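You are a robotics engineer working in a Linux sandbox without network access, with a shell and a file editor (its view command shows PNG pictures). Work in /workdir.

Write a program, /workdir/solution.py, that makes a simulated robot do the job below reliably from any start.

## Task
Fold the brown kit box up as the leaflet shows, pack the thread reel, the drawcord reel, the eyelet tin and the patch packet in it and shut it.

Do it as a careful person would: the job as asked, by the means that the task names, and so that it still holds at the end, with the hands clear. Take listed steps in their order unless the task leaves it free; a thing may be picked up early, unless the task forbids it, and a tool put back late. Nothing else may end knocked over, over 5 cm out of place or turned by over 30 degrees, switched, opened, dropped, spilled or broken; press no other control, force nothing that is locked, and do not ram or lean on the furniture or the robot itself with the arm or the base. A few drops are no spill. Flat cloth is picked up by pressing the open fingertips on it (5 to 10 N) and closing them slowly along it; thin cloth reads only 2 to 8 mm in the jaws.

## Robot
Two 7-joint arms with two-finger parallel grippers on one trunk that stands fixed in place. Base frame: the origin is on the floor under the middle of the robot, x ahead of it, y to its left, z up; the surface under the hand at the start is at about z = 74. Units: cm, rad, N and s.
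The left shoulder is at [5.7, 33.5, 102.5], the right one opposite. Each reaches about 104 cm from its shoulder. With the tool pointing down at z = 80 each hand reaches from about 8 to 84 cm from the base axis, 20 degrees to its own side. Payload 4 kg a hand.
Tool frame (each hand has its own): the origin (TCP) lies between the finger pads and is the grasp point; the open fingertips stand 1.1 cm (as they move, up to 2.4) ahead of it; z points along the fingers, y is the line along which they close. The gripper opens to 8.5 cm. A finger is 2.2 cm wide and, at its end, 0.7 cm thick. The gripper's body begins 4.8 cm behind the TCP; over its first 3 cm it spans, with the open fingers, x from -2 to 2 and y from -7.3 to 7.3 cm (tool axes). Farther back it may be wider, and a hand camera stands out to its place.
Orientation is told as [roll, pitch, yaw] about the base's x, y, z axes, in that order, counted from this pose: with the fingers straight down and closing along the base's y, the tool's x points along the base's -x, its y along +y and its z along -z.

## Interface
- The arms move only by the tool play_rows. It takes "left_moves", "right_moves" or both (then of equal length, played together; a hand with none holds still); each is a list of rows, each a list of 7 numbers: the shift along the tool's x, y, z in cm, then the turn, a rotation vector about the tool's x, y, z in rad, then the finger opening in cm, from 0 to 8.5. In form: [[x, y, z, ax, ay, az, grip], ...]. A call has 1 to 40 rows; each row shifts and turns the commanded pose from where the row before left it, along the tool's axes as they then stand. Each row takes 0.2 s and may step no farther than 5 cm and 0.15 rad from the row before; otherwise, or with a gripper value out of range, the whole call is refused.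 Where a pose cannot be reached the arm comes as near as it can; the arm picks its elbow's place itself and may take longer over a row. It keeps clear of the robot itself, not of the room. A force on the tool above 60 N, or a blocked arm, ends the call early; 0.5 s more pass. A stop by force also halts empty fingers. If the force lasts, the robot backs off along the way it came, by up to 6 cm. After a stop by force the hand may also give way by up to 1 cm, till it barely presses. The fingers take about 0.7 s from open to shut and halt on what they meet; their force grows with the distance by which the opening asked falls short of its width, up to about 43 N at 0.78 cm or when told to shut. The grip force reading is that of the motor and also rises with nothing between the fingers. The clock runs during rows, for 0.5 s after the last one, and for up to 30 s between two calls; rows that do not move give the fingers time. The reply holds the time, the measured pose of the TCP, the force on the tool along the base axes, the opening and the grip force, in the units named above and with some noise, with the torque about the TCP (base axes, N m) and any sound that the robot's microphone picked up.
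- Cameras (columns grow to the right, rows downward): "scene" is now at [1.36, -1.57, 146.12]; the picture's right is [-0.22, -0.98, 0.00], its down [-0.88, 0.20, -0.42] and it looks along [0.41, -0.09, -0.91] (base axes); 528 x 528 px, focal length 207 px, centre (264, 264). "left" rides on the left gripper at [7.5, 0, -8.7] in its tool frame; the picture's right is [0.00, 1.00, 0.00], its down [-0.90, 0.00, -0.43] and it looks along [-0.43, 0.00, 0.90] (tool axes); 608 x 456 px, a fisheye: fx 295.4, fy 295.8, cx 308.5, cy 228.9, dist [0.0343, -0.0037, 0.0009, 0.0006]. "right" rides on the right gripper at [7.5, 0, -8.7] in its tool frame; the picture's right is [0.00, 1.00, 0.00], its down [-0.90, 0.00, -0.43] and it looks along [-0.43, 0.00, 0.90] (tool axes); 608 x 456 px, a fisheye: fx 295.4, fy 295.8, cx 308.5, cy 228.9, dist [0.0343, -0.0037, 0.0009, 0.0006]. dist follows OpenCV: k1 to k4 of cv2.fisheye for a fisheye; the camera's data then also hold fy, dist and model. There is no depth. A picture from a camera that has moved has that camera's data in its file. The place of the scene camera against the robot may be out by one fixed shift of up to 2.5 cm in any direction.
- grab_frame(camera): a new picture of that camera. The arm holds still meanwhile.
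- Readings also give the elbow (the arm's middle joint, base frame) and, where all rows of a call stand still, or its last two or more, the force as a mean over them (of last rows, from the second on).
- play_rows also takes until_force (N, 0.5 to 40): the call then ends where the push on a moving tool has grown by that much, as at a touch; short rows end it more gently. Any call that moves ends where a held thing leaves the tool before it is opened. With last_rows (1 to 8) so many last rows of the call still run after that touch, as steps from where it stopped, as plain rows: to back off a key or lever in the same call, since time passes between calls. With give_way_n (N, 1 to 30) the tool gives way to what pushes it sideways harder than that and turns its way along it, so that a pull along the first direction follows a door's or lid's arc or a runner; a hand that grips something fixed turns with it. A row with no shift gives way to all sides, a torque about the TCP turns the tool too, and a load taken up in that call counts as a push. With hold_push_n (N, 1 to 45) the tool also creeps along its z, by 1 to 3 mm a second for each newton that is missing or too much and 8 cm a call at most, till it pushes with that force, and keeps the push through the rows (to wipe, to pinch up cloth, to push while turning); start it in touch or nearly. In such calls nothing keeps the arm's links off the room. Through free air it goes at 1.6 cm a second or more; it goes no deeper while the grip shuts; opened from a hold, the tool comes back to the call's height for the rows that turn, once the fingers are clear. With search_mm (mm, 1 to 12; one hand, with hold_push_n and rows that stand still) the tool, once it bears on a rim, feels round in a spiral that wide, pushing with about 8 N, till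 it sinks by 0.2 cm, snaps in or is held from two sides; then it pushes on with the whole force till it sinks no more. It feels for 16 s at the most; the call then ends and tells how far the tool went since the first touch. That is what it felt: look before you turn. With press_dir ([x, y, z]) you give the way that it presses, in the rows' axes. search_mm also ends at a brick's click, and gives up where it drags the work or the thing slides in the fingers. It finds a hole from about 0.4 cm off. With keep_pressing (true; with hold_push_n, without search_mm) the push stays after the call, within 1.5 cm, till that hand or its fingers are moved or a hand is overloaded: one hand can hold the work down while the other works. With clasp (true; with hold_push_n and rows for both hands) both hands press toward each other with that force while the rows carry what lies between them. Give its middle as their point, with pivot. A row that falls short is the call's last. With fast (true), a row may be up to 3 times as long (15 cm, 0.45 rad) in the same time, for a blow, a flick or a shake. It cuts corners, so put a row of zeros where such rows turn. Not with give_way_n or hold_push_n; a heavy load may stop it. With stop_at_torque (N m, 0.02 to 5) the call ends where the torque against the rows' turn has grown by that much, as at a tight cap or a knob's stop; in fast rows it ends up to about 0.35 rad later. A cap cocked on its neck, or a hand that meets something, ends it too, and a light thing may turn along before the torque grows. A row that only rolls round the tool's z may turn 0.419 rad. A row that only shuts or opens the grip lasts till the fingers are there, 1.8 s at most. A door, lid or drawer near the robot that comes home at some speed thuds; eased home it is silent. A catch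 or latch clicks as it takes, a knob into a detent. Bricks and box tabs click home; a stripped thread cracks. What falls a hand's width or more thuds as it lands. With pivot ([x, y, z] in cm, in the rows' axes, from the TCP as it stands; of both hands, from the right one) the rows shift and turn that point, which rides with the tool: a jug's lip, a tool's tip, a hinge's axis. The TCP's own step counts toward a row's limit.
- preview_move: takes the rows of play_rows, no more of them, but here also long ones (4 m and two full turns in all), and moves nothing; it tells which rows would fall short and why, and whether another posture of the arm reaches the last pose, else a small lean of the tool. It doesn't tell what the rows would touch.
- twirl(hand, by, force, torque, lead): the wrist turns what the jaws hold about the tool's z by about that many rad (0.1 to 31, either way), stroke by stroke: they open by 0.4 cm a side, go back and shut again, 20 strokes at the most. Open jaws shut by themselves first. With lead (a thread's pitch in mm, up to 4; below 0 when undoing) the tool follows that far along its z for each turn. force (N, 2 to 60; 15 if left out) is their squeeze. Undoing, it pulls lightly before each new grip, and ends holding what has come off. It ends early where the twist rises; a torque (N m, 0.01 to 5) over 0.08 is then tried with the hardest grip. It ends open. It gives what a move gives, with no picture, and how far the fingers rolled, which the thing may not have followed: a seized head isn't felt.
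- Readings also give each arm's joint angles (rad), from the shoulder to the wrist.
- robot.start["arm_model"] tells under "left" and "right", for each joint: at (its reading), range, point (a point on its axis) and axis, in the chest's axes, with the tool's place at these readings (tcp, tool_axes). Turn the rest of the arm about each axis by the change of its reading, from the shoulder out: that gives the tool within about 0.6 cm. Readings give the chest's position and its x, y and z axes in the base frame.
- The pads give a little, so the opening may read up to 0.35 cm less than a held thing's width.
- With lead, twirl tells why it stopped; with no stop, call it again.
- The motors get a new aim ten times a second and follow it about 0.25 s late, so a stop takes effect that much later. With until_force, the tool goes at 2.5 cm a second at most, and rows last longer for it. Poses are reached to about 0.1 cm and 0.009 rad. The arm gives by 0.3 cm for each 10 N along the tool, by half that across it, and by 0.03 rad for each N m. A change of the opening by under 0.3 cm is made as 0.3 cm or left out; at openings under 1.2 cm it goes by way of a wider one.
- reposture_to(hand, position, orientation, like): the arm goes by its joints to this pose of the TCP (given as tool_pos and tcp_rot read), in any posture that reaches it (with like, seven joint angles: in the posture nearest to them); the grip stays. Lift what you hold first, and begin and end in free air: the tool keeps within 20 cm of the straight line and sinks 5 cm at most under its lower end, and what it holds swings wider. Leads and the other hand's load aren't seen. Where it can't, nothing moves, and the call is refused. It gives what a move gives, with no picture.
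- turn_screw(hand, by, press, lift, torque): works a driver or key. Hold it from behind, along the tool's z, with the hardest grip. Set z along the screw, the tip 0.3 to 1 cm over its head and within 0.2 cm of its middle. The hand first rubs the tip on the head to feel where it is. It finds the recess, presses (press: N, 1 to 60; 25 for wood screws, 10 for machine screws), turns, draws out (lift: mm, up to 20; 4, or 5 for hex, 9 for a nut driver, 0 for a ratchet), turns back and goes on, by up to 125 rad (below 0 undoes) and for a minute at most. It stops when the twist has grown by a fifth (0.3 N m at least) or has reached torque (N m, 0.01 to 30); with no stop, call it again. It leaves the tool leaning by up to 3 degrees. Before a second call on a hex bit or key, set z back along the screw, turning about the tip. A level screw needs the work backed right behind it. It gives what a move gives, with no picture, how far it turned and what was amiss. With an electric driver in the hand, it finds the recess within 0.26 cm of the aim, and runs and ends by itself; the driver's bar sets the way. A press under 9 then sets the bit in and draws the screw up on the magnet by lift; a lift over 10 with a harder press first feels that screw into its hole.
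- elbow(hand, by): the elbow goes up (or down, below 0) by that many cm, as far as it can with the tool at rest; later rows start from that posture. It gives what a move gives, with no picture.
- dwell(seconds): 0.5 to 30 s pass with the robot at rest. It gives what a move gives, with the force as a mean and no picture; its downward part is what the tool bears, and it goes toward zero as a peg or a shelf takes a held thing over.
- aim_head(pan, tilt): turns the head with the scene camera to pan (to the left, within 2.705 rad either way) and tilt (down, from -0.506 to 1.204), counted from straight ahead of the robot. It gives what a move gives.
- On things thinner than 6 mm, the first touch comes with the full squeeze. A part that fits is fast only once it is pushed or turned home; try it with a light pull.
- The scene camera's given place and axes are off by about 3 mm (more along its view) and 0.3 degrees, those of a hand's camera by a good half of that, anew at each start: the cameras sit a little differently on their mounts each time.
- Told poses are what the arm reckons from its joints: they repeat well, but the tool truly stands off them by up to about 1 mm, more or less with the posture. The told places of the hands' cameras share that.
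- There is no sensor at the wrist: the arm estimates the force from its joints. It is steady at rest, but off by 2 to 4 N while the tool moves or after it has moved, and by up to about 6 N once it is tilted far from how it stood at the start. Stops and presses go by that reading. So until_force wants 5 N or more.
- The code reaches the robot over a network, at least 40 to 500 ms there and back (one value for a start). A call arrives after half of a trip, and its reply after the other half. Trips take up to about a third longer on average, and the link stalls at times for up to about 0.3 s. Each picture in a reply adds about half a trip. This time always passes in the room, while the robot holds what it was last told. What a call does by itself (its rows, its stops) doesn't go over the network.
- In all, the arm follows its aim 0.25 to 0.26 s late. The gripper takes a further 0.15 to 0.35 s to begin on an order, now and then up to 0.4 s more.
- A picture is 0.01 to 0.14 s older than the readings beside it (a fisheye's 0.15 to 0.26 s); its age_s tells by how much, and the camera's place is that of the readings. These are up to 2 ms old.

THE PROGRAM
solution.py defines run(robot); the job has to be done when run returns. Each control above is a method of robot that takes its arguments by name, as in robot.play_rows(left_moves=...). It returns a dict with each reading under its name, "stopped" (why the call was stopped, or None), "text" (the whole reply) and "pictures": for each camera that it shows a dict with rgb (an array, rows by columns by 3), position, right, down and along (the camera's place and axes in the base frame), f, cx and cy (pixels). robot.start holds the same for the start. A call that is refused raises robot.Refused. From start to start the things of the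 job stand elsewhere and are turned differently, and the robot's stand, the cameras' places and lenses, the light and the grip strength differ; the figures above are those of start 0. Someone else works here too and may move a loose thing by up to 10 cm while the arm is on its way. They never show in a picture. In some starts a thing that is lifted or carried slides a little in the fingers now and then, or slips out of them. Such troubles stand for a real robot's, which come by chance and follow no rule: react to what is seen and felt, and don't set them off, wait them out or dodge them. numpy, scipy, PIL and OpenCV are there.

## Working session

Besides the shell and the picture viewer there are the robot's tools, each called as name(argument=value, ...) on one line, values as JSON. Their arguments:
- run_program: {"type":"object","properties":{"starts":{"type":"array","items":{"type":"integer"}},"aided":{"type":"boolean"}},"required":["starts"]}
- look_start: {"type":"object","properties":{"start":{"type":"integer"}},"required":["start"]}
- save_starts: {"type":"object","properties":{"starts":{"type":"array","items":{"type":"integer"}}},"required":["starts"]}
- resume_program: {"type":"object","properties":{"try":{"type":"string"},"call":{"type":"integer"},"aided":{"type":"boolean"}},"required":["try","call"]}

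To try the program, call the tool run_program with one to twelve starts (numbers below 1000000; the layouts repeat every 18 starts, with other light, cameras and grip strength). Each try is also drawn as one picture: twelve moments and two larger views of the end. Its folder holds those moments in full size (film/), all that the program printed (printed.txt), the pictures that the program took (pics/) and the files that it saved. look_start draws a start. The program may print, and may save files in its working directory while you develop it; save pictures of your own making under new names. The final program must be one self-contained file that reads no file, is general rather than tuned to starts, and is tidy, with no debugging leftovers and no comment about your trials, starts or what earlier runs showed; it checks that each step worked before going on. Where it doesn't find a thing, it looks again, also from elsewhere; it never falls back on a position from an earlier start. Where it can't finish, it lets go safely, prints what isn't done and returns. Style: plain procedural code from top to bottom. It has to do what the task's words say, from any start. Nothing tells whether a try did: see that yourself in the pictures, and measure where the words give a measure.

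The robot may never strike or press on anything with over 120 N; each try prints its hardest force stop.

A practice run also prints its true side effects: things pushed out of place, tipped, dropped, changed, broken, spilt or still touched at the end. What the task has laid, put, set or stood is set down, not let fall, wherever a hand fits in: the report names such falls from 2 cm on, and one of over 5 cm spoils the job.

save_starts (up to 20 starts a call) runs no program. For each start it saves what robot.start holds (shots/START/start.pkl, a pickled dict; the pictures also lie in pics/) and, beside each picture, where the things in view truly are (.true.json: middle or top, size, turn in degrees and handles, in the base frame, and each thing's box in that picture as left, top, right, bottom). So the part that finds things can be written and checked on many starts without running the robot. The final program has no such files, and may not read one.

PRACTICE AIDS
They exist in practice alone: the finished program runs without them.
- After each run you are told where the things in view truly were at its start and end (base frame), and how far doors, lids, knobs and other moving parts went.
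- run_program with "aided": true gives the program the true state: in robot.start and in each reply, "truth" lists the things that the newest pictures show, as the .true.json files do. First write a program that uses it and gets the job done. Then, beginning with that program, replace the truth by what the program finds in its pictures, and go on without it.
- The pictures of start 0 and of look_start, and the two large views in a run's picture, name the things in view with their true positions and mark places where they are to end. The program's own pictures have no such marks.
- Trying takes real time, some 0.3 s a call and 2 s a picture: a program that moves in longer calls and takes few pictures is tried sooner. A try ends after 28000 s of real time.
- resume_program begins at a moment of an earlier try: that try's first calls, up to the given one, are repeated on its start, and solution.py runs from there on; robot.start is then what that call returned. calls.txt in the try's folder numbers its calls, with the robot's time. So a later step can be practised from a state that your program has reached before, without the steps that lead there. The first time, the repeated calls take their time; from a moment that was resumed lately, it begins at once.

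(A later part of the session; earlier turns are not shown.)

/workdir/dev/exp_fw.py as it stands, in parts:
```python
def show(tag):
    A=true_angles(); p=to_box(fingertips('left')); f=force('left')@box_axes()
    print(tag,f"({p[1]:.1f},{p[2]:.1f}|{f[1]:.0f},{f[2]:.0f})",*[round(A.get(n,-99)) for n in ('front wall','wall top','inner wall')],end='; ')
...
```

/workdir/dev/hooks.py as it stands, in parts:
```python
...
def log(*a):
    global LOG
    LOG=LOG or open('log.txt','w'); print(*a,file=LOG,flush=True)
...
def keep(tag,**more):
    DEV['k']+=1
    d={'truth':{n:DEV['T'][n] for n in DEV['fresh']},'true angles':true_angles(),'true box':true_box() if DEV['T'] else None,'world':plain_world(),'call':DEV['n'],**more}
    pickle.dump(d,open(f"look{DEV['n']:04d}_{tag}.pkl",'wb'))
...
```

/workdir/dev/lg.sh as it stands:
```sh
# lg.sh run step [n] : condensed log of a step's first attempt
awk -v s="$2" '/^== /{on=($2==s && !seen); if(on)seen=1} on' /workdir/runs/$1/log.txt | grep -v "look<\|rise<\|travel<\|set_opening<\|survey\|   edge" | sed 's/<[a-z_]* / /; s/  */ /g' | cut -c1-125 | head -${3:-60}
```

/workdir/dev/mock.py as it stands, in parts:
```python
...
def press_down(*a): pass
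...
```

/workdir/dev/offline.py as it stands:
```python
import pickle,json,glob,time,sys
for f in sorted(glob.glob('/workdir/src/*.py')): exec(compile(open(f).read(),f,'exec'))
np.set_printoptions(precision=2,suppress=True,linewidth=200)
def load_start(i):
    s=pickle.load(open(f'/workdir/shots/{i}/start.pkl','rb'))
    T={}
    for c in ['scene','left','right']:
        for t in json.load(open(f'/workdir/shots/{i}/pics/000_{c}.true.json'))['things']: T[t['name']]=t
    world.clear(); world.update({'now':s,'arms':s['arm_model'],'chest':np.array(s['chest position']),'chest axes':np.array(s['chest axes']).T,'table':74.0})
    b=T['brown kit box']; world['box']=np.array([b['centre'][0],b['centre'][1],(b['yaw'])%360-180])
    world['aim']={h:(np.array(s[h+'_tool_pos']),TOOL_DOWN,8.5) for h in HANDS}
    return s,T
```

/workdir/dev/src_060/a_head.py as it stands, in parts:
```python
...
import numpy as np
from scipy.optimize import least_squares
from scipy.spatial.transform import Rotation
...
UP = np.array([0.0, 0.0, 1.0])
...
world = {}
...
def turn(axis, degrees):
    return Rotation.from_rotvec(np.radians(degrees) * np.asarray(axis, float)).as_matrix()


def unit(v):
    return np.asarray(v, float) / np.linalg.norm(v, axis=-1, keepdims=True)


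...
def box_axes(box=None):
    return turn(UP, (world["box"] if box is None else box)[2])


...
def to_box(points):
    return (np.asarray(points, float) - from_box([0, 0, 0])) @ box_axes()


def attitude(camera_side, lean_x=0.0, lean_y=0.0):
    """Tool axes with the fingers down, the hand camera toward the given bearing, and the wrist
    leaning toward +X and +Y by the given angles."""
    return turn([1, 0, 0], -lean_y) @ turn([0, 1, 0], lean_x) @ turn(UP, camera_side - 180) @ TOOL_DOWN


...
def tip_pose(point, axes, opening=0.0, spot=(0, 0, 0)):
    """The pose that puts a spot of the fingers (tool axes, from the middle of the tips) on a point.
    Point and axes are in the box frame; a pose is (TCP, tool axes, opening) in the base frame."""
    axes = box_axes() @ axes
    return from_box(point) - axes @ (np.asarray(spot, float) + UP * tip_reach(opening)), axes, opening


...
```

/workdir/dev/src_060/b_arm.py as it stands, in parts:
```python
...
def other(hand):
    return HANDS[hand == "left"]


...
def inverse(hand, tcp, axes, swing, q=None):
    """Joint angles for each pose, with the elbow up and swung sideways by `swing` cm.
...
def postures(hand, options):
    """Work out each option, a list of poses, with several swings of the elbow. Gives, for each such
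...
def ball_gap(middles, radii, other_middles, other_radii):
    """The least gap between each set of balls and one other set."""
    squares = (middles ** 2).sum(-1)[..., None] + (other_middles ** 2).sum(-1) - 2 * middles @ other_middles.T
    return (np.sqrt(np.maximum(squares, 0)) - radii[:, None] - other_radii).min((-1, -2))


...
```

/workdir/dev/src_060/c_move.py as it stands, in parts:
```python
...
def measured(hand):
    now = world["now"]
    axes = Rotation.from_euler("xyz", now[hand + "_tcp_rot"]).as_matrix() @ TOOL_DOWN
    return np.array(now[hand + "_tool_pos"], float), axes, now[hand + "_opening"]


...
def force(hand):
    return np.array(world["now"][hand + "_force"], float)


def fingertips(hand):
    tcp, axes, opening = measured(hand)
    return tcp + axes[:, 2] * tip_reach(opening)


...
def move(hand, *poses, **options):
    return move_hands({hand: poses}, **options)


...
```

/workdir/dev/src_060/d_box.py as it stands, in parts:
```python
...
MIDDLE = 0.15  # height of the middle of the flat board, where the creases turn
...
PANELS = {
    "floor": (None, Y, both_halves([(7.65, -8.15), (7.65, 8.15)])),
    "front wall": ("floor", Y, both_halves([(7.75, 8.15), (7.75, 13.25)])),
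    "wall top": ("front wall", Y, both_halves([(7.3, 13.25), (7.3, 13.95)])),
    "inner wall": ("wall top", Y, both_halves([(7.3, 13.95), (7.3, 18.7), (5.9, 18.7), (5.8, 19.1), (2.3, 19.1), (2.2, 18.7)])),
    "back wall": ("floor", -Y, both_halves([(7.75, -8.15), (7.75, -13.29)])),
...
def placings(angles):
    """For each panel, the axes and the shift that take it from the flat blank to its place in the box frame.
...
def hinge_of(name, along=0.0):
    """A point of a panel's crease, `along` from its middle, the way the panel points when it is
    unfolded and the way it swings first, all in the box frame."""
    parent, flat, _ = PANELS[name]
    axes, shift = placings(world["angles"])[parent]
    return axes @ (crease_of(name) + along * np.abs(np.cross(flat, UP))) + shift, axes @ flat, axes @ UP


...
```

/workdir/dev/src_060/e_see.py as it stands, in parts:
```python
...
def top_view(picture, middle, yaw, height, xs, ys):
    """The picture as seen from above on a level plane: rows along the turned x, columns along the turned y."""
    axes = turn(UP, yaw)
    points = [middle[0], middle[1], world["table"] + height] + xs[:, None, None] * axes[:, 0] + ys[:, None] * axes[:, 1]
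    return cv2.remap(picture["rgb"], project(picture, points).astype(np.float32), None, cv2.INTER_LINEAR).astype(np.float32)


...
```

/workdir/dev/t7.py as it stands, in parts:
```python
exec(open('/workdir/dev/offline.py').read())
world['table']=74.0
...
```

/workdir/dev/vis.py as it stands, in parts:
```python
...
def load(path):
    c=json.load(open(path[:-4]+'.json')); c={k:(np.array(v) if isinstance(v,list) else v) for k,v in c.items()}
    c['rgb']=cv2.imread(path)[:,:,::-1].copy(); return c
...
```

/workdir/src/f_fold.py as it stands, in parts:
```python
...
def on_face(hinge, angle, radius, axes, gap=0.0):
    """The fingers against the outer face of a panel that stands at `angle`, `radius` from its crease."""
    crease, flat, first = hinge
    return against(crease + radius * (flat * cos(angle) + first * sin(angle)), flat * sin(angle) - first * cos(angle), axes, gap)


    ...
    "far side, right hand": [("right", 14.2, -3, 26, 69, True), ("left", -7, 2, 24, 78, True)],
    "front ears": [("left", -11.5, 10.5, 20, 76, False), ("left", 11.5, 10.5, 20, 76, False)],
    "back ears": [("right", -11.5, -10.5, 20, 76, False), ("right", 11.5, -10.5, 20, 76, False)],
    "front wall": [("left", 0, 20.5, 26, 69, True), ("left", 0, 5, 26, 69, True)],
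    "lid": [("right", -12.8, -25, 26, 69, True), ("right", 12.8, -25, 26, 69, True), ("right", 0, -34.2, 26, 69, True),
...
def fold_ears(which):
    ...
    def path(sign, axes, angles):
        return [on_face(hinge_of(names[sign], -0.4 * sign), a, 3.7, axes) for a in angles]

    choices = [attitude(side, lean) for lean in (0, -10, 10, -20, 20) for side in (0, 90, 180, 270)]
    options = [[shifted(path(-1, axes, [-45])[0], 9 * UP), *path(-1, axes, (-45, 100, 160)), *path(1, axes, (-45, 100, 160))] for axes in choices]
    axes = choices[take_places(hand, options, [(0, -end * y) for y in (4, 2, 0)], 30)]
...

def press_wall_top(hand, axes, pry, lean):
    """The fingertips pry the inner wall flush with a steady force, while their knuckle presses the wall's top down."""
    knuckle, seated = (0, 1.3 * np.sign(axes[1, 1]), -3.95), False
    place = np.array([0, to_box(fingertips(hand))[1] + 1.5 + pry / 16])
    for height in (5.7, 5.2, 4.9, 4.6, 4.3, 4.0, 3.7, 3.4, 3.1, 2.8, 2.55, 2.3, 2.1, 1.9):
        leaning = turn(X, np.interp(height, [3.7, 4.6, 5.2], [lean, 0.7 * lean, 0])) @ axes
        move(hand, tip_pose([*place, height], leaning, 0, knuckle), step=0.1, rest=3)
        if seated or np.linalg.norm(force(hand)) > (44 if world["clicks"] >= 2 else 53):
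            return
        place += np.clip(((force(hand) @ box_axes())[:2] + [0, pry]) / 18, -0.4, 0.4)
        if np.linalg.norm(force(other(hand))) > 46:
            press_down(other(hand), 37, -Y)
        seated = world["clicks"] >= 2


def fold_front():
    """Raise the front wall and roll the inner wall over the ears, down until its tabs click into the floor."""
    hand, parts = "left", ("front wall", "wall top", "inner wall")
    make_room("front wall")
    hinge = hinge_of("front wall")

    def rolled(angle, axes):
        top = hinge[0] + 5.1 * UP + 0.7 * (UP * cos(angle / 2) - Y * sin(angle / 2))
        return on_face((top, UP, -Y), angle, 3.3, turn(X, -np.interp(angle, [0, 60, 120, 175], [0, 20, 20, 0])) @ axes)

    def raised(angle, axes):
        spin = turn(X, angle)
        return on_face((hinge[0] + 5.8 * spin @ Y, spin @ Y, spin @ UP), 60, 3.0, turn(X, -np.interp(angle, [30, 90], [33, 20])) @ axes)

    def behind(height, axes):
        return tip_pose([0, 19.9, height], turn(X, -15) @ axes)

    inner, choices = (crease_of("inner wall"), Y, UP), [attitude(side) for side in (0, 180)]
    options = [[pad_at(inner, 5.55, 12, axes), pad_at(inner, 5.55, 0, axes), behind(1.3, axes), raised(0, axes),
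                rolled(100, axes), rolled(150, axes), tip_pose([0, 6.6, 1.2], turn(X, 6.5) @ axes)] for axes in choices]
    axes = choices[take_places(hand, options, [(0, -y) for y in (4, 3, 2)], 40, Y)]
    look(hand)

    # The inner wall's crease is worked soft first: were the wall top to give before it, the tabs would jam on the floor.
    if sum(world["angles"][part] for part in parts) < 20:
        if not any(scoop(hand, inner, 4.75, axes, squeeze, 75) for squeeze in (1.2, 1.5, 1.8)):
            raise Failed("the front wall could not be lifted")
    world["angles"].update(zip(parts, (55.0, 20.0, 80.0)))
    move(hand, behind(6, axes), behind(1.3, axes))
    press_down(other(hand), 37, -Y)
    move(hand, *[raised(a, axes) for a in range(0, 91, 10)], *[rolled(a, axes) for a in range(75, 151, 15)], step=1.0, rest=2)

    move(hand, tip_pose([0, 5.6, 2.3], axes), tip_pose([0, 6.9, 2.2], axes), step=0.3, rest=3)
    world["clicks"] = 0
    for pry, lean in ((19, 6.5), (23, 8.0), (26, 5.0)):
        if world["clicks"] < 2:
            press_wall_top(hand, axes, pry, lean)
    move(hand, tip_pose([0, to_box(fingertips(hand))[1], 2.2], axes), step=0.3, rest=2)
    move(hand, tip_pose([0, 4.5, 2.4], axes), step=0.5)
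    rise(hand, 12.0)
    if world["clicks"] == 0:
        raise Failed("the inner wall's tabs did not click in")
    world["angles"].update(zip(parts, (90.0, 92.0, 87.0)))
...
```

```bash
cd /workdir && for s in 2 13 5; do echo $s; sh dev/lg.sh 061_start$s 4 70 | grep "press_wall_top\|press_down" | tail -6 | sed 's/press_wall_top/pwt/'; done; grep -h "^== \|place front wall" runs/061_start5/log.txt | sed -n '5,9p'
```

```text
2
#148 pwt l[-0.1 6.3 1.5] F[ 0 -20 20] WT=62 IW=118
#149 pwt l[-0.1 6.3 1.5] F[ -1 -18 24] WT=65 IW=115
#150 pwt l[-0.1 6.3 1.4] F[ -1 -18 27] WT=70 IW=110
#151 pwt l[-0.1 6.3 1.4] F[ -1 -18 31] WT=71 IW=109
#152 pwt l[-0.1 6.4 1.3] F[ -1 -18 34] FW=90 WT=83 IW=98 <<click, click>>
#153 pwt l[-0.1 6.4 1.2] F[ -1 -19 35] WT=86 IW=94
13
#145 pwt l[-0.1 6.2 1.6] F[ -1 -18 18] WT=61 IW=119
#146 pwt l[-0.1 6.3 1.5] F[ -1 -18 22] WT=63 IW=117
#147 pwt l[-0.1 6.3 1.4] F[ -1 -17 27] WT=69 IW=111
#148 pwt l[-0.1 6.3 1.4] F[ 0 -18 30] WT=71 IW=109
#149 pwt l[-0.1 6.3 1.3] F[ -1 -20 32] FW=90 WT=82 IW=99 <<click, click>>
#150 pwt l[-0.1 6.3 1.3] F[ -1 -17 36] WT=85 IW=95
5
== 4 fold and lock the front wall t=297 call 117
   place front wall [ 38.22 -19.58  12.15] [8.] -> [ 38.22 -19.58  12.  ] [3.6, -3.5, 0.4, 6.9, 0.9, 8.0, 1.5]
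== 4 fold and lock the front wall t=318 call 125
   place front wall [ 38.2  -19.68  11.74] [7.8] -> [ 38.2  -19.68  12.  ] [3.6, -3.7, 0.4, 6.9, 0.9, 7.8, 1.4]
== 5 raise the back wall t=393 call 159
```

```bash
cd /workdir && cat > /tmp/a.py <<'E'
exec(open('dev/offline.py').read())
import re
for run in ['060_start8','061_start4','061_start2','061_start13','061_start5','060_start6']:
    out=[]
    for l in open(f'runs/{run}/log.txt'):
        m=re.match(r'#(\d+) look<fold_ears',l)
        if m:
            d=pickle.load(open(f'runs/{run}/look{int(m[1]):04d}_look.pkl','rb')); w=d['world']; h=d['hand']
            ax=turn(UP,w['box'][2]).T@w['aim'][h][1]; a=d['true angles']
            out.append(f"{m[1]}{h[0]} lean{np.degrees(np.arcsin(-ax[0,2])):.0f} side{np.degrees(np.arctan2(ax[1,0],ax[0,0])):.0f} Fs{a.get('far side',0):.0f} Ffe{a.get('far front ear',0):.0f}")
    print(run,'|'.join(out[:4]))
E
python /tmp/a.py; grep -c . runs/061_start4/log.txt; grep "^== \|FAILED" runs/061_start4/log.txt | cut -c1-70 | head -12; grep "fold_ears\|look<fold_ears" runs/061_start4/log.txt | grep -v "look<\|rise<\|take_pl\|travel" | sed -n '9,26p' | sed 's/<[a-z_]* / /; s/  */ /g' | cut -c1-110
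```

```text
060_start8 96l lean-10 side-0 Fs89 Ffe-26|118l lean-0 side-0 Fs89 Ffe8|125l lean-0 side0 Fs82 Ffe87|134r lean-0 side-0 Fs82 Ffe87
061_start4 123l lean-10 side-0 Fs94 Ffe-39|135l lean-10 side0 Fs94 Ffe1|150l lean-10 side0 Fs94 Ffe1|157l lean-10 side0 Fs94 Ffe4
061_start2 80l lean-0 side-0 Fs89 Ffe-28|92l lean-0 side0 Fs84 Ffe86|100r lean10 side-0 Fs84 Ffe86|112r lean10 side0 Fs80 Ffe86
061_start13 78l lean-0 side0 Fs89 Ffe-28|90l lean-0 side0 Fs84 Ffe85|98r lean10 side-0 Fs84 Ffe85|110r lean10 side0 Fs79 Ffe85
061_start5 79l lean-0 side-0 Fs91 Ffe-33|91l lean-0 side0 Fs83 Ffe88|99r lean10 side-180 Fs83 Ffe88|111r lean10 side-180 Fs80 Ffe88
060_start6 76l lean-0 side-0 Fs91 Ffe-34|88l lean-0 side0 Fs84 Ffe86|96r lean10 side-90 Fs84 Ffe86|108r lean10 side-90 Fs79 Ffe86
409
== 0 fold the near side up t=30 call 10
== 1 fold the far side up t=129 call 50
== 2 fold the front ears in t=250 call 98
   FAILED the box has been moved
== 2 fold the front ears in t=364 call 143
   FAILED the box has been moved
== 2 fold the front ears in t=420 call 165
== 3 fold the back ears in t=459 call 179
== 4 fold and lock the front wall t=538 call 207
   FAILED stopped in row 6 (left hand): the arm was blocked; the comma
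== 4 fold and lock the front wall t=684 call 269
   FAILED stopped in row 7 (left hand): the arm was blocked; the comma
#134 fold_ears l[-0. 10. 13.] F[ 0 1 -2]
#151 fold_ears l[11.5 9.1 2.6] F[1 1 0]
#152 fold_ears l[4.7 5.1 2.4] F[3 5 2] Ns=86 Fs=143 Ffe=-22 box=[ 57.4 -14.8 17.4]
#153 wait dwell
#154 fold_ears l[ 5. 11. 2.2] F[3 2 0] Fs=125 Ffe=1 box=[ 57.3 -14.4 19.2]
#156 fold_ears l[ 0.1 9.9 13. ] F[ 1 4 -1]
#173 fold_ears l[11.2 9.5 2.7] F[ 2 1 -2]
#174 fold_ears l[4.3 5.1 2.1] F[-1 3 -1] Fs=85 Ffe=154 WT=1 box=[ 57.1 -15.2 23.6]
#175 wait dwell
#176 fold_ears l[ 4.9 11. 2.2] F[ 1 2 -3] Ffe=89
#178 fold_ears l[ 0. 10. 13.] F[ 3 1 -2]
#190 fold_ears r[-11.8 -6.7 2.1] F[2 1 3]
#191 fold_ears r[-5. -5. 2.5] F[2 0 3] Nbe=155
#192 wait dwell Ns=85 box=[ 57.4 -15.1 23.8]
#193 fold_ears r[ -5.3 -11.1 2.4] F[ 3 -2 1] Nbe=91
#195 fold_ears r[11.7 -6.7 2. ] F[ 4 -1 2]
#196 fold_ears r[ 4.9 -5. 2.6] F[4 0 2] Fs=86 Fbe=156
#197 wait dwell
```

```bash
cd /workdir && grep "margin" runs/061_start*/log.txt | sed 's/runs\/061_//; s/\/log.txt: *margin//' | awk '$4<0.8' | tr '\n' ';'; cat > /tmp/a.py <<'E'
exec(open('dev/offline.py').read())
class Stop(Exception): pass
s=pickle.load(open('shots/5/start.pkl','rb'))
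_bp=best_pair
def best_pair(hand,o,oo,enough=3.0):
    r=_bp(hand,o,oo); a=postures(hand,o); b=postures(other(hand),oo)
    print('result',r[0][0],r[1][0],r[2],'mine',a[4],'holds',len(oo),'ok',(b[4]>0).sum(), 'best own',b[4].max())
    G=np.array([np.minimum(ball_gap(b[2],b[3],a[2][i],a[3]),np.minimum(b[4],a[4][i])) for i in range(len(a[4]))])
    for k in np.argsort(-G.max(0))[:5]:
        ax=box_axes().T@oo[b[0][k]][-1][1]
        print('  ',b[0][k],to_box(oo[b[0][k]][-1][0]+2.43*oo[b[0][k]][-1][1][:,2]),'z',-ax[:,2],'x',ax[:,0],G[:,k].max().round(2),b[4][k].round(2))
    raise Stop
def make_room(s): pass
for f in ['state0117_4','state0125_4']:
    world.clear(); world.update(pickle.load(open(f'runs/061_start5/{f}.pkl','rb')))
    print({k:round(v) for k,v in world['angles'].items() if abs(v)>1})
    try: fold_front()
    except Stop: pass
E
python /tmp/a.py
```

```text
start13 best_pair left 0.54 [0, 7];start13 best_way left 0.77 1;start2 best_pair left 0.55 [0, 7];start2 best_way left 0.56 1;start4 best_pair left 0.56 [0, 7];start4 best_pair left 0.56 [0, 7];start4 best_pair left 0.56 [0, 7];start4 best_pair left 0.56 [0, 7];start5 best_pair left -1.15 [0, 3];start5 best_pair left 0.55 [0, 7];start5 best_way left 0.58 42;{'near side': 92, 'near front ear': 87, 'near back ear': 90, 'far side': 92, 'far front ear': 88, 'far back ear': 86}
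result 0 3 -1.1510190150370414 mine [-16.94  -5.98  -1.15 -36.82  -5.98 -16.74] holds 22 ok 65 best own 7.339424703429536
   4 [ 0.  -3.   1.3] z [ 0.   -0.42  0.91] x [1. 0. 0.] -1.15 5.64
   3 [ 0.  -4.   1.3] z [-0.   -0.26  0.97] x [-0.   -0.97 -0.26] -1.15 4.46
   4 [ 0.  -3.   1.3] z [ 0.   -0.42  0.91] x [1. 0. 0.] -1.15 5.16
   4 [ 0.  -3.   1.3] z [ 0.   -0.42  0.91] x [1. 0. 0.] -1.15 4.82
   3 [ 0.  -4.   1.3] z [-0.   -0.26  0.97] x [-0.   -0.97 -0.26] -1.15 4.73
{'near side': 92, 'near front ear': 87, 'near back ear': 90, 'far side': 92, 'far front ear': 88, 'far back ear': 86}
result 0 7 0.5537528877914744 mine [  1.97  -5.84  -1.15 -21.26  -5.84 -16.7 ] holds 24 ok 70 best own 7.263488702793566
   21 [-0.  -2.   1.3] z [-0.   -0.57  0.82] x [-0.   -0.82 -0.57] 0.65 6.12
   21 [-0.  -2.   1.3] z [-0.   -0.57  0.82] x [-0.   -0.82 -0.57] 0.65 5.74
   21 [-0.  -2.   1.3] z [-0.   -0.57  0.82] x [-0.   -0.82 -0.57] 0.65 6.2
   7 [-0.  -3.   1.3] z [ 0.   -0.42  0.91] x [-0.   -0.91 -0.42] 0.55 4.76
   7 [-0.  -3.   1.3] z [ 0.   -0.42  0.91] x [-0.   -0.91 -0.42] 0.55 5.1
```

```bash
cd /workdir && cat > /tmp/b.py <<'E'
exec(open('/tmp/a.py').read().split("_bp=")[0])
def make_room(s): pass
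def best_pair(hand,o,oo,enough=3.0):
    print(np.array(world['arms'][hand]['range']).T)
    for opt in o[:1]:
      for sw in (0,12,-12):
        q=None
        for k,p in enumerate(opt):
            q,m=inverse(hand,p[0][None],p[1][None],np.array([sw*1.]),q)
            if k in (0,3,6) and (sw==0 or k==0): print(sw,k,q[0],m)
    raise Stop
for f in ['state0117_4','state0125_4']:
    world.clear(); world.update(pickle.load(open(f'runs/061_start5/{f}.pkl','rb')))
    try: fold_front()
    except Stop: pass
E
python /tmp/b.py
```

```text
[[-3.05 -2.2  -3.05  0.03 -3.05 -2.04 -3.05]
 [ 3.05  2.2   3.05  2.53  3.05  2.04  3.05]]
0 0 [ 0.87  0.48  0.02  1.81 -0.08  0.77 -1.02] [0.02]
0 3 [ 0.66  0.68  0.03  2.32 -2.22  0.49  1.34] [0.]
0 6 [ 1.01  0.94  0.02  1.28 -3.11 -1.03  1.91] [0.]
12 0 [ 0.36  0.61 -0.76  1.79  0.51  0.85 -1.55] [0.01]
-12 0 [ 1.42  0.58  0.82  1.83 -0.62  0.91 -0.52] [0.]
[[-3.05 -2.2  -3.05  0.03 -3.05 -2.04 -3.05]
 [ 3.05  2.2   3.05  2.53  3.05  2.04  3.05]]
0 0 [ 0.87  0.48  0.02  1.8  -0.08  0.77 -1.01] [0.02]
0 3 [ 0.65  0.68  0.02  2.31 -2.2   0.49  1.33] [0.]
0 6 [ 1.02  0.94  0.02  1.28  0.02  1.03 -1.22] [0.]
12 0 [ 0.36  0.61 -0.76  1.78  0.51  0.86 -1.54] [0.01]
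-12 0 [ 1.42  0.58  0.83  1.82 -0.62  0.91 -0.51] [0.]
```

```bash
cd /workdir && python - <<'E'
p='src/f_fold.py'; s=open(p).read()
a=s.index("def press_wall_top"); b=s.index("def fold_front")
s=s[:a]+'''def press_wall_top(hand, axes, pry, lean):
    """The fingertips pry the inner wall flush with a steady force, while their knuckle presses the wall's top
    down until the tabs click, and then a little more. The arm must not be asked to give by more than 3.5 cm."""
    knuckle, seating = (0, 1.3 * np.sign(axes[1, 1]), -3.95), 0
    place = np.array([0, to_box(fingertips(hand))[1] + 1.5 + pry / 16])
    for height in (5.7, 5.2, 4.9, 4.6, 4.3, 4.0, 3.7, 3.4, 3.1, 2.8, 2.55, 2.3, 2.1, 1.9, 1.7):
        pose = tip_pose([*place, height], turn(X, np.interp(height, [3.7, 4.6, 5.2], [lean, 0.7 * lean, 0])) @ axes, 0, knuckle)
        if seating > 2 or np.linalg.norm(force(hand)) > (46 if seating else 53) and height < 5.7 or np.linalg.norm(pose[0] - measured(hand)[0]) > 3.6:
            return
        move(hand, pose, step=0.1, rest=3)
        seating += world["clicks"] >= 2
        place += np.clip(((force(hand) @ box_axes())[:2] + [0, 7 if seating else pry]) / 18, -0.4, 0.4)
        if np.linalg.norm(force(other(hand))) > 46:
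            press_down(other(hand), 37, -Y)


'''+s[b:]
s=s.replace('''    for pry, lean in ((19, 6.5), (23, 8.0), (26, 5.0)):''','''    for pry, lean in ((18, 6.5), (14, 7.5), (23, 6.5)):''')
s=s.replace("behind(1.3, axes), raised(0, axes),","behind(1.3, axes), raised(60, axes),")
s=s.replace('''    hand, parts = "left", ("front wall", "wall top", "inner wall")
''','''    hand, parts = "left", ("front wall", "wall top", "inner wall")
    if world["angles"]["front wall"] > 80:
        return
''')
s=s.replace('''        return [on_face(hinge_of(names[sign], -0.4 * sign), a, 3.7, axes) for a in angles]

    choices = [attitude(side, lean) for lean in (0, -10, 10, -20, 20) for side in (0, 90, 180, 270)]
''','''        return [on_face(hinge_of(names[sign], -0.8 * sign), a, 3.7, axes) for a in angles]

    # A finger that leans over a fresh ear would tilt the side in and jam the ear on the wall beside it.
    leans = [(0, 0), (0, 10), (0, 20), (0, 30)] + [(10, 0), (-10, 0), (20, 0), (-20, 0)] * (which == "back")
    choices = [attitude(side, lean_x, lean_y * end) for lean_x, lean_y in leans for side in (0, 90, 180, 270)]
''')
s=s.replace('("left", 11.5, 10.5, 20, 76, False)]','("left", 11.5, 10.5, 20, 74, False)]').replace('("left", 0, 5, 26, 69, True)]','("left", 0, 6, 26, 64, True)]')
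open(p,'w').write(s)
E
cat dev/mockall.sh; sed -n 1,200p dev/mock.py | tail -45
```

```text
cd /workdir; (OMP_NUM_THREADS=1 python dev/mock.py 'range(9)' > /tmp/a.txt 2>&1 &  OMP_NUM_THREADS=1 python dev/mock.py 'range(9,18)' > /tmp/b.txt 2>&1; wait); cat /tmp/a.txt /tmp/b.txt | grep -v "^The box is\|calls" | uniq | cut -c1-150
    r=_c(control,**a); world['clicks']=2; return r
def look(hand,*n): pass
def look_at_thing(h,n): pass
def take_picture(h): pass
def find_box(*a): return True
def scoop(*a): return True
def press_down(*a): pass
def survey():
    b=world.pop('box'); overview(52); world['box']=b
_sl=slide_box
def slide_box(g): print('     slide',world['box'],'->',g,[round(room_for(s,g[None])[0],1).item() for s in FINGER_SPOTS]); _sl(g)
for _n in ('best_way','best_pair'):
    def _w(f=globals()[_n],n=_n):
        def g(*a,**k):
            r=f(*a,**k)
            if r[-1]<0.3 or V: note(f'margin {a[0]} {r[-1]:.1f} {[int(x[0]) for x in r[:2]] if n=="best_pair" else r[0]}')
            if r[-1]<0 and n=='best_pair':
                for h,o,(i,q) in ((a[0],a[1],r[0]),(other(a[0]),a[2],r[1])): print('       ',h,[why(h,p,q,(r[1][1],a[2][r[1][0]][-1]) if h==a[0] else None) for p in o[i]])
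                raise SystemExit if len(sys.argv)>2 else Failed('x')
            return r
        return g
    globals()[_n]=_w()
def why(h,p,q0,o):
    def sol(h,p,q0):
        pts=forward(h,q0[None])[0][0]; sw=np.array([(pts[3]-pts[1])@unit(np.cross(UP,pts[5]-pts[1]))]); return inverse(h,p[0][None],p[1][None],sw,q0[None].copy())
    q,m=sol(h,p,q0); pg=''
    if o:
        B=arm_balls(other(h),sol(other(h),o[1],o[0])[0],0); A=arm_balls(h,q,p[2]); D=np.linalg.norm(A[0][0][:,None]-B[0][0],axis=2)-A[1][:,None]-B[1]; pg=f' pair {D.min():.1f} {[int(x) for x in np.unravel_index(D.argmin(),D.shape)]}'
    pass; q=(q+np.pi)%(2*np.pi)-np.pi; L=np.array(world['arms'][h]['range']); L[3,0]=.45
    d=15*np.minimum(q-L[:,0],L[:,1]-q)[0]; b=arm_balls(h,q,p[2]); T=world['things']; g=room_gap(*b)[0]; world['things']={}; g2=room_gap(*b)[0]; world['things']=T
    return f"j{d.argmin()+1}:{d.min():.1f} room {g:.1f}/{g2:.1f} miss {m[0]:.1f}"+pg
_b=begin
def begin(robot):
    global project
    _b(robot); T={}
    for c in ['scene','left','right']:
        for t in json.load(open(f'/workdir/shots/{I}/pics/000_{c}.true.json'))['things']: T[t['name']]=t
    b=T['brown kit box']; world['box']=np.array([b['centre'][0],b['centre'][1],(b['yaw'])%360-180])
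    for n in THINGS: world['things'][n]=(np.array([*T[n]['centre'][:2],74.]),T[n]['yaw']+90.)
    project=vis.project; ok=find_table_and_leaflet([vis.load(f'/workdir/shots/{I}/pics/000_scene.png')])
    if not ok: world['leaflet']=(np.array([65.,-14,74]),np.array([[0, sin(30), cos(30)], [1, 0, 0], [0, cos(30), -sin(30)]]),np.array([[-21, 0, 0], [21, 30.5, 1.0]]))
    world['edge'][0][0]-=0.8; world['leaflet'][0][0]-=1.8
    print(I,ok,'box',world['box'],'edge',world['edge'][0][0].round(1),'leaflet',world['leaflet'][0][:2])
for I in eval(sys.argv[1]):
    t=time.time(); m=Mock(pickle.load(open(f'/workdir/shots/{I}/start.pkl','rb'))); world.clear(); run(m); print('   ',m.calls,'calls',round(time.time()-t),'s')
```

```bash
cd /workdir && sh dev/mockall.sh | grep -v " True box" | cut -c1-120
```

```text
     slide [ 46.1 -20.8  13. ] -> [ 45.4 -17.8   0. ] [4.8, 1.6, 1.5, 2.8, 5.0, 2.8, 1.6]
     slide [ 39.9 -17.3 -32. ] -> [ 45.9 -17.3   0. ] [5.9, 1.9, -0.8, 1.5, 2.1, 3.0, 1.6]
     ! sweep -0.0 travel<park<make_way
     slide [ 44.1 -22.2  -2. ] -> [ 38.9 -22.2   9. ] [1.6, -3.9, 1.6, 8.7, 2.0, 1.7, 0.1]
     slide [ 38.9 -22.2   9. ] -> [ 41.9 -19.2   6. ] [-1.4, -2.0, 4.7, 6.5, 4.0, -0.0, 1.6]
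     slide [ 37.9 -28.4  -9. ] -> [ 41.6 -22.4   0. ] [3.2, -2.1, 4.9, 5.1, 2.7, 1.9, 0.1]
     slide [ 41.6 -22.4   0. ] -> [ 45.4 -17.9   0. ] [6.9, 1.6, 0.4, 0.6, 4.4, 1.6, 1.7]
     slide [ 63.2 -22.8  11. ] -> [ 58.7 -13.8   6. ] [1.7, 1.5, -0.3, 1.2, 6.7, -1.5, -1.8]
     slide [ 58.7 -13.8   6. ] -> [58.7 -4.8 12. ] [1.6, 1.0, -2.5, 0.2, 4.6, 1.2, -1.0]
     slide [58.7 -4.8 12. ] -> [58.7 -4.8 -3. ] [1.7, 1.8, -1.5, -3.3, 6.6, -0.3, 1.8]
     slide [ 41.9 -15.2  -7. ] -> [ 38.1 -21.2   9. ] [2.4, -4.0, 1.8, 7.6, 1.7, 4.4, 1.1]
     slide [ 39.3 -22.1   0. ] -> [ 45.3 -17.6   0. ] [7.2, 1.6, -2.5, -2.5, -1.9, 3.0, 1.5]
     slide [ 51.9 -11.1 -33. ] -> [ 51.9 -11.1  -9. ] [7.7, 6.8, -0.1, 1.9, 3.0, 2.1, 2.1]
     slide [ 50.9 -29.4  15. ] -> [ 45.6 -26.4  15. ] [1.6, 0.4, 3.9, 4.7, 5.4, -1.4, -4.6]
     slide [ 45.6 -26.4  15. ] -> [ 40.4 -18.9  12. ] [-0.5, -2.0, 3.7, -0.6, 3.7, 3.4, 1.7]
     slide [ 45.2 -14.3  -5. ] -> [ 46.  -17.3   0. ] [1.8, 1.8, 6.3, 5.9, 6.1, 1.9, 1.7]
     slide [ 39.6 -17.3  18. ] -> [ 41.1 -17.3   9. ] [1.7, -1.3, 1.0, 5.8, 2.5, 5.1, 1.5]
12 False box [ 47.6 -18.8 -14. ] edge 28.3 leaflet [ 63.2 -14. ]
     slide [ 47.6 -18.8 -14. ] -> [ 44.6 -18.8   0. ] [1.3, 0.8, 1.9, 4.6, 4.6, 2.8, 1.3]
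     slide [ 42.  -17.5  18. ] -> [ 45.8 -17.5   0. ] [2.2, 1.7, 3.0, 5.9, 5.5, 2.7, 1.5]
     slide [ 43.  -19.4 -27. ] -> [ 46.  -16.4   0. ] [7.5, 2.3, -1.8, 2.3, 0.1, 3.2, 1.5]
     slide [ 45.3 -21.2  13. ] -> [ 45.3 -18.2   0. ] [2.3, 1.4, 4.7, 6.0, 5.6, 2.8, 1.6]
     slide [ 41.4 -27.1 -12. ] -> [ 32.4 -28.6   6. ] [1.2, -8.8, 0.6, 7.9, -1.6, 1.6, -1.8]
     slide [ 32.4 -28.6   6. ] -> [ 41.4 -19.6   6. ] [2.4, -1.4, 2.4, 3.4, 3.7, 2.0, 1.6]
     slide [ 46.8 -24.8 -21. ] -> [ 51.3 -14.3  -3. ] [1.6, 1.3, 3.3, 3.6, 5.4, 1.5, 1.5]
```

```bash
cd /workdir && cat dev/vis.py; cat > /tmp/a.py <<'E'
import glob,pickle,collections,re
C=collections.Counter()
for f in sorted(glob.glob('runs/061_start2/look*.pkl')):
    d=pickle.load(open(f,'rb')); n=int(f.split('look')[1][:4])
    print(n,f.split('_')[-1][:-4],d.get('hand','')[:1],','.join(''.join(w[0] for w in x.split()) for x in d.get('names',())),d.get('name','')[:5],end=' | ')
print(len(glob.glob('runs/0[56]*/look*_*.pkl')))
E
python /tmp/a.py
```

```text
import numpy as np, cv2, json
def load(path):
    c=json.load(open(path[:-4]+'.json')); c={k:(np.array(v) if isinstance(v,list) else v) for k,v in c.items()}
    c['rgb']=cv2.imread(path)[:,:,::-1].copy(); return c
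def project(c,P):
    d=np.asarray(P,float)-c['position']
    x,y,z=d@c['right'],d@c['down'],d@c['along']
    if c.get('model')=='fisheye':
        r=np.hypot(x,y)+1e-9; t=np.arctan2(r,z); k=c['dist']
        td=t*(1+k[0]*t**2+k[1]*t**4+k[2]*t**6+k[3]*t**8)
        return np.stack([c['cx']+c['f']*td*x/r,c['cy']+c['fy']*td*y/r],-1)
    return np.stack([c['cx']+c['f']*x/z,c['cy']+c['f']*y/z],-1)
def rectify(c,o,ex,ey,xs,ys):
    P=o+xs[None,:,None]*ex+ys[:,None,None]*ey
    uv=project(c,P).astype(np.float32)
    return cv2.remap(c['rgb'],uv[...,0],uv[...,1],cv2.INTER_CUBIC)
6 all    | 10 look r   | 24 find    | 27 look r   | 34 look l ns  | 47 look l ns  | 51 look l   | 58 look r fs  | 71 look r fs  | 75 look r   | 80 look l nfe,ffe,ns,fs  | 92 look l nfe,ffe,ns,fs  | 95 look l   | 100 look r nbe,fbe,ns,fs  | 112 look r nbe,fbe,ns,fs  | 122 look r   | 129 look l   | 161 look r   | 174 find    | 176 look r   | 181 look l   | 189 look l f  | 194 look l   | 202 look r nw  | 215 look r nw  | 221 look r nw  | 224 look l   | 230 look r fw  | 243 look r fw  | 249 look r fw  | 252 look l   | 259 look r f  | 272 look r f  | 277 look r f  | 281 look r f  | 285 thing   patch | 291 look l   | 296 thing   patch | 299 thing   threa | 305 look l   | 310 thing   threa | 313 thing   drawc | 319 look l   | 324 thing   drawc | 327 thing   eyele | 333 look l   | 338 thing   eyele | 342 look l   | 351 look l   | 365 look l l  | 570
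```

```bash
cd /workdir && cat > dev/data.py <<'E'
exec(open('/workdir/dev/offline.py').read())
def load(f):
    d=pickle.load(open(f,'rb')); world.clear(); world.update(d['world']); world['angles']=dict(world['angles']); return d
def grid(ims,cols,path,scale=1.0):
    h,w=ims[0].shape[:2]; ims=[cv2.resize(i,(w,h)) for i in ims]; ims+= [np.zeros_like(ims[0])]*(-len(ims)%cols)
    m=np.vstack([np.hstack(ims[i:i+cols]) for i in range(0,len(ims),cols)])
    cv2.imwrite(path,cv2.resize(m,None,fx=scale,fy=scale,interpolation=cv2.INTER_AREA)[:,:,::-1])
def label(im,t):
    im=im.copy(); cv2.putText(im,t,(5,22),0,0.7,(255,255,0),2); return im
E
cat > /tmp/a.py <<'E'
exec(open('dev/data.py').read())
ims=[]
for n in [10,34,47,80,92,129,189,215,249,272,281,291,296,342,351,365]:
    d=load(glob.glob(f'runs/061_start2/look{n:04d}*')[0]); ims.append(label(d['pics'][0]['rgb'],str(n)))
grid(ims,4,'pics/m.png',0.7)
E
python /tmp/a.py
```

```text
(no output)
```

View /workdir/pics/m.png

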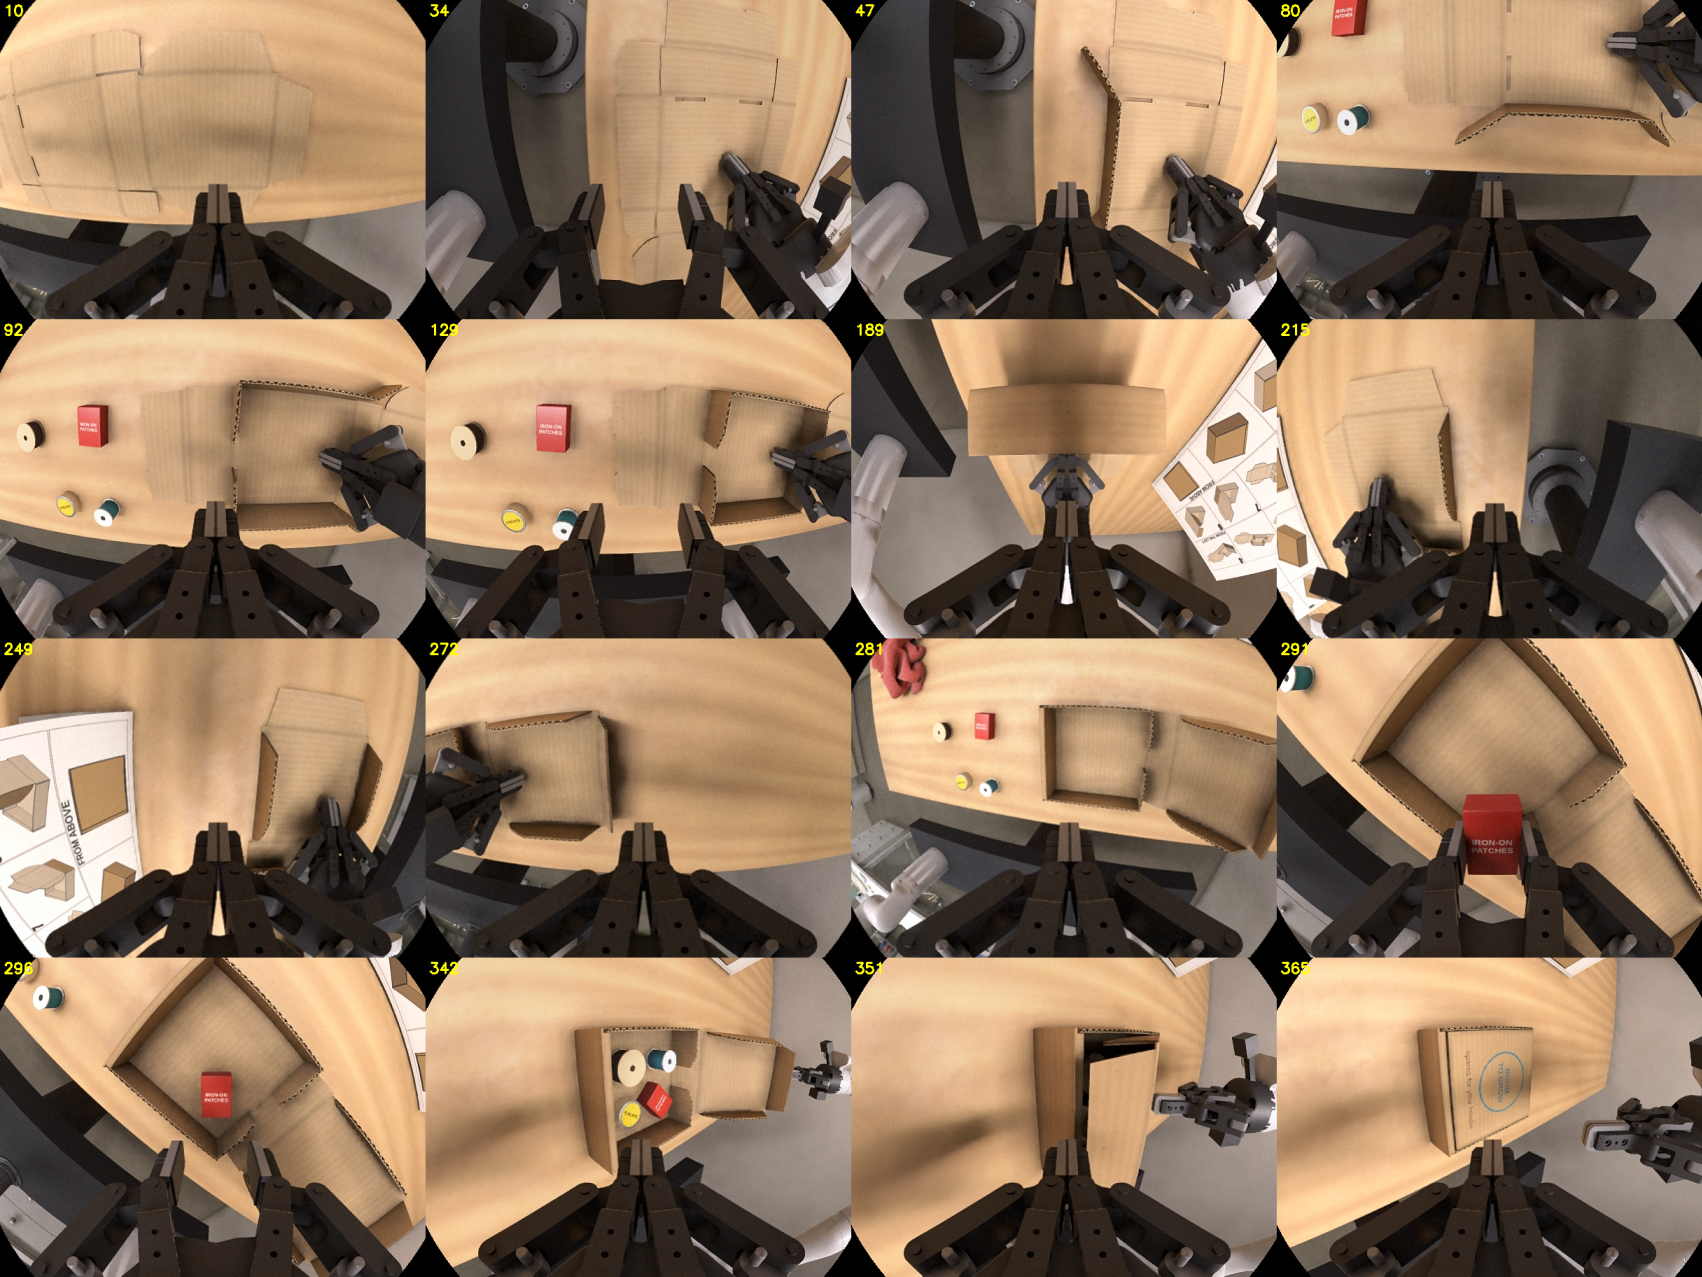

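```bash
cd /workdir && sed -i 's/^from scipy.optimize import least_squares/from scipy.ndimage import gaussian_filter/' src/a_head.py && grep -c least_squares src/*.py | tr '\n' ' ' && cat > src/e_track.py <<'E'


# ---------------------------------------------------------------------------- seeing the box

def edge_view(picture):
    """A picture seen from above as a field of edges. At each place the field holds a complex number:
    its size tells how clear an edge or a line is there, and its angle is twice that edge's bearing."""
    eye = np.array(picture["position"]) - UP * world["table"]
    step = eye[2] / 260
    ahead = np.array(picture["along"][:2]) / max(0.6, -picture["along"][2])
    corner = eye[:2] + 0.6 * eye[2] * ahead - 420 * step
    rgb = top_view(picture, corner, 0.0, 0.0, *[np.arange(840) * step] * 2)
    logs, field = np.log(rgb + 15), 0
    for layer in (logs.mean(2), logs[..., 0] - logs[..., 2]):
        slope = gaussian_filter(layer, 1.2, (0, 1)) - 1j * gaussian_filter(layer, 1.2, (1, 0))
        bend = gaussian_filter(layer, 1.8, (0, 2)) - gaussian_filter(layer, 1.8, (2, 0)) - 2j * gaussian_filter(layer, 1.8, (1, 1))
        field = field + slope ** 2 + 6 * bend * np.abs(bend)
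    field = gaussian_filter(field, 1.0) / (gaussian_filter(np.abs(field), 5.0) + 0.003 ** 2)
    warmth = gaussian_filter(rgb[..., 0] - rgb[..., 2], 1.0)
    not_card = cv2.morphologyEx(np.uint8(warmth < 0.33 * np.percentile(warmth, 90)), cv2.MORPH_OPEN, np.ones((9, 9)))
    shown = cv2.dilate(not_card, np.ones((9, 9))) == 0
    field = (field - gaussian_filter(field, 6.0)) * shown
    sharp = np.dstack([field.real, field.imag, shown]).astype(np.float32)
    return {"eye": eye, "corner": corner, "step": step, "sharp": sharp, "soft": cv2.GaussianBlur(sharp, (0, 0), 0.2 / step)}


def rim_of(name):
    """Points along a panel's outline on the flat blank, and the way the outline runs at each."""
    outline = np.array([[*corner, MIDDLE] for corner in PANELS[name][2]])
    if cv2.contourArea(outline[:, :2].astype(np.float32), True) < 0:
        outline = outline[::-1]
    runs = np.roll(outline, -1, 0) - outline
    counts = np.round(np.linalg.norm(runs, axis=1) / 0.6).astype(int)
    points = [start + run * (np.arange(count)[:, None] + 0.5) / max(count, 1) for start, run, count in zip(outline, runs, counts)]
    return np.concatenate(points), np.repeat(unit(runs), counts, 0)


RIMS = {name: rim_of(name) for name in PANELS}


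def edges_in_sight(eye, angles):
    """Points on those edges of the board that an eye sees, and the way each edge runs; all in the box frame."""
    placed, points, runs = placings(angles), [], []
    for name, (axes, shift) in placed.items():
        rim, run = RIMS[name]
        to_eye = (eye - shift) @ axes - rim
        face = MIDDLE * np.sign(to_eye[:, 2:]) * UP
        cut_shows = to_eye[:, 0] * run[:, 1] - to_eye[:, 1] * run[:, 0] > 0.4 * np.abs(to_eye[:, 2])
        points.append(np.concatenate([rim + face, (rim - face)[cut_shows]]) @ axes.T + shift)
        runs.append(np.concatenate([run, run[cut_shows]]) @ axes.T)
    points, runs = np.concatenate(points), np.concatenate(runs)
    seen = points[:, 2] < 0.7 * eye[2]
    for name, (axes, shift) in placed.items():
        local, start = (points - shift) @ axes - MIDDLE * UP, (eye - shift) @ axes - MIDDLE * UP
        crossing = local + (start - local) * (local[:, 2:] / (local[:, 2:] - start[2] + 1e-9))
        hull = cv2.convexHull(np.float32(PANELS[name][2]))[:, 0]
        sides, offsets = np.roll(hull, -1, 0) - hull, crossing[:, None, :2] - hull
        inside = (sides[:, 0] * offsets[..., 1] - sides[:, 1] * offsets[..., 0] > 0).all(1)
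        seen &= ~inside | (local[:, 2] * np.sign(start[2]) > -0.08)
    return points[seen], runs[seen]


def edges_for(view, box, angles):
    return edges_in_sight((view["eye"] - [box[0], box[1], 0]) @ box_axes(box), angles)


def agreement(view, edges, box, shifts=np.zeros((1, 2)), layer="sharp"):
    """For each shift of a box pose: the sum of how well the field agrees with the edges, and how many of them it shows."""
    points, runs = (each @ box_axes(box).T for each in edges)
    rays = points + [box[0], box[1], 0] - view["eye"]
    scale = -view["eye"][2] / rays[:, 2:]
    runs = (runs - rays * runs[:, 2:] / rays[:, 2:]) @ [1, 1j, 0]
    doubled = runs ** 2 / (np.abs(runs) + 1e-6) * np.minimum(1, 1 / (np.abs(runs) + 1e-6))
    places = np.float32((view["eye"][:2] + rays[:, :2] * scale - view["corner"]) / view["step"])
    rows, columns = (places[:, k] + np.float32(shifts[:, k:k + 1]) * np.float32(scale.T / view["step"]) for k in (0, 1))
    found = cv2.remap(view[layer], columns, rows, cv2.INTER_LINEAR)
    return found[..., 0] @ np.float32(doubled.real) + found[..., 1] @ np.float32(doubled.imag), found[..., 2].sum(1)


def best_pose(views, box, angles, reach, pace, turns, layer):
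    """The box pose that agrees best with the views, on a grid of shifts and turns about a given pose."""
    ticks = np.arange(-round(reach / pace), round(reach / pace) + 1) * pace
    shifts = np.stack(np.meshgrid(ticks, ticks), -1).reshape(-1, 2)
    skip = 3 if len(shifts) > 1000 else 1
    edges = [[each[::skip] for each in edges_for(view, box, angles)] for view in views]
    pivot, best = np.concatenate([points for points, _ in edges]).mean(0), (-np.inf,)
    for by in turns:
        turned = box + [*((box_axes(box) - box_axes(box + [0, 0, by])) @ pivot)[:2], by]
        scores = skip * sum(agreement(view, each, turned, shifts, layer)[0] for view, each in zip(views, edges))
        best = max(best, (scores.max(), *(turned + [*shifts[scores.argmax()], 0])))
    return np.array(best[1:])


def settled(views, box, angles):
    box = best_pose(views, box, angles, 0.5, 0.1, np.arange(-1.5, 1.6, 0.5), "sharp")
    return best_pose(views, box, angles, 0.12, 0.04, (-0.4, -0.2, 0, 0.2, 0.4), "sharp")


def fit_of(views, box, angles, layer="sharp"):
    """How well a state of the box agrees with the views: the sum over its edges, and how many of them they show."""
    return np.sum([agreement(view, edges_for(view, box, angles), box, layer=layer) for view in views], 0)[:, 0]
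E
cat > /tmp/a.py <<'E'
exec(open('dev/data.py').read())
ims=[]
for run,n in [('061_start2',10),('061_start13',None),('061_start2',92),('061_start2',215),('061_start2',296),('061_start2',365)]:
    f=glob.glob(f'runs/{run}/look{n:04d}*')[0] if n else glob.glob(f'runs/{run}/look*all.pkl')[0]
    d=load(f); t=time.time(); v=edge_view(d['pics'][-1]); t1=time.time()-t; A=dict(dict.fromkeys(PANELS,0.),**world['angles']); A.update(d['true angles']); b=d['true box']
    t=time.time(); e=edges_for(v,b,A); t2=time.time()-t; s=settled([v],b,A); print(n,round(t1,2),round(t2,4),v['eye'],len(e[0]),fit_of([v],b,A),fit_of([v],s,A),s-b)
    F=v['sharp']; im=np.dstack([np.clip(np.hypot(F[...,0],F[...,1])*110,0,255)]*3).astype(np.uint8); im[F[...,2]==0]=(0,0,60)
    P=e[0]@box_axes(b).T+[b[0],b[1],0]-v['eye']; q=(v['eye'][:2]+P[:,:2]*(-v['eye'][2]/P[:,2:])-v['corner'])/v['step']
    for r,c in q: cv2.circle(im,(int(round(c)),int(round(r))),1,(255,40,0),-1)
    ims.append(im[::-1,::-1].copy())
grid(ims,3,'pics/m.png',0.7)
E
python /tmp/a.py
```

```text
src/a_head.py:0 src/b_arm.py:0 src/c_move.py:0 src/d_box.py:0 src/e_see.py:0 src/f_fold.py:0 src/g_pack.py:0 src/h_run.py:0 10 0.28 0.0034 [ 51.09 -44.32  23.07] 919 [285.13 827.72] [435.93 834.23] [-0.24 -0.2   0.  ]
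None 0.25 0.0031 [ 59.51 -25.97  44.71] 918 [551.14 857.8 ] [867.4  863.33] [0.38 0.09 0.3 ]
92 0.22 0.0032 [ 53.41 -12.49  24.11] 1009 [224.24 700.67] [313.91 705.47] [-0.26 -0.    0.2 ]
215 0.23 0.0032 [ 33.67 -49.22  23.2 ] 970 [208.86 294.58] [229.96 292.81] [ 0.11  0.14 -0.3 ]
296 0.22 0.003 [ 47.74 -16.61  23.96] 860 [ 69.62 582.2 ] [299.37 602.26] [-0.35 -0.36 -0.1 ]
365 0.22 0.0034 [52.31  0.9  23.95] 776 [319.55 776.  ] [437.89 779.  ] [-0.31 -0.04 -0.2 ]
```

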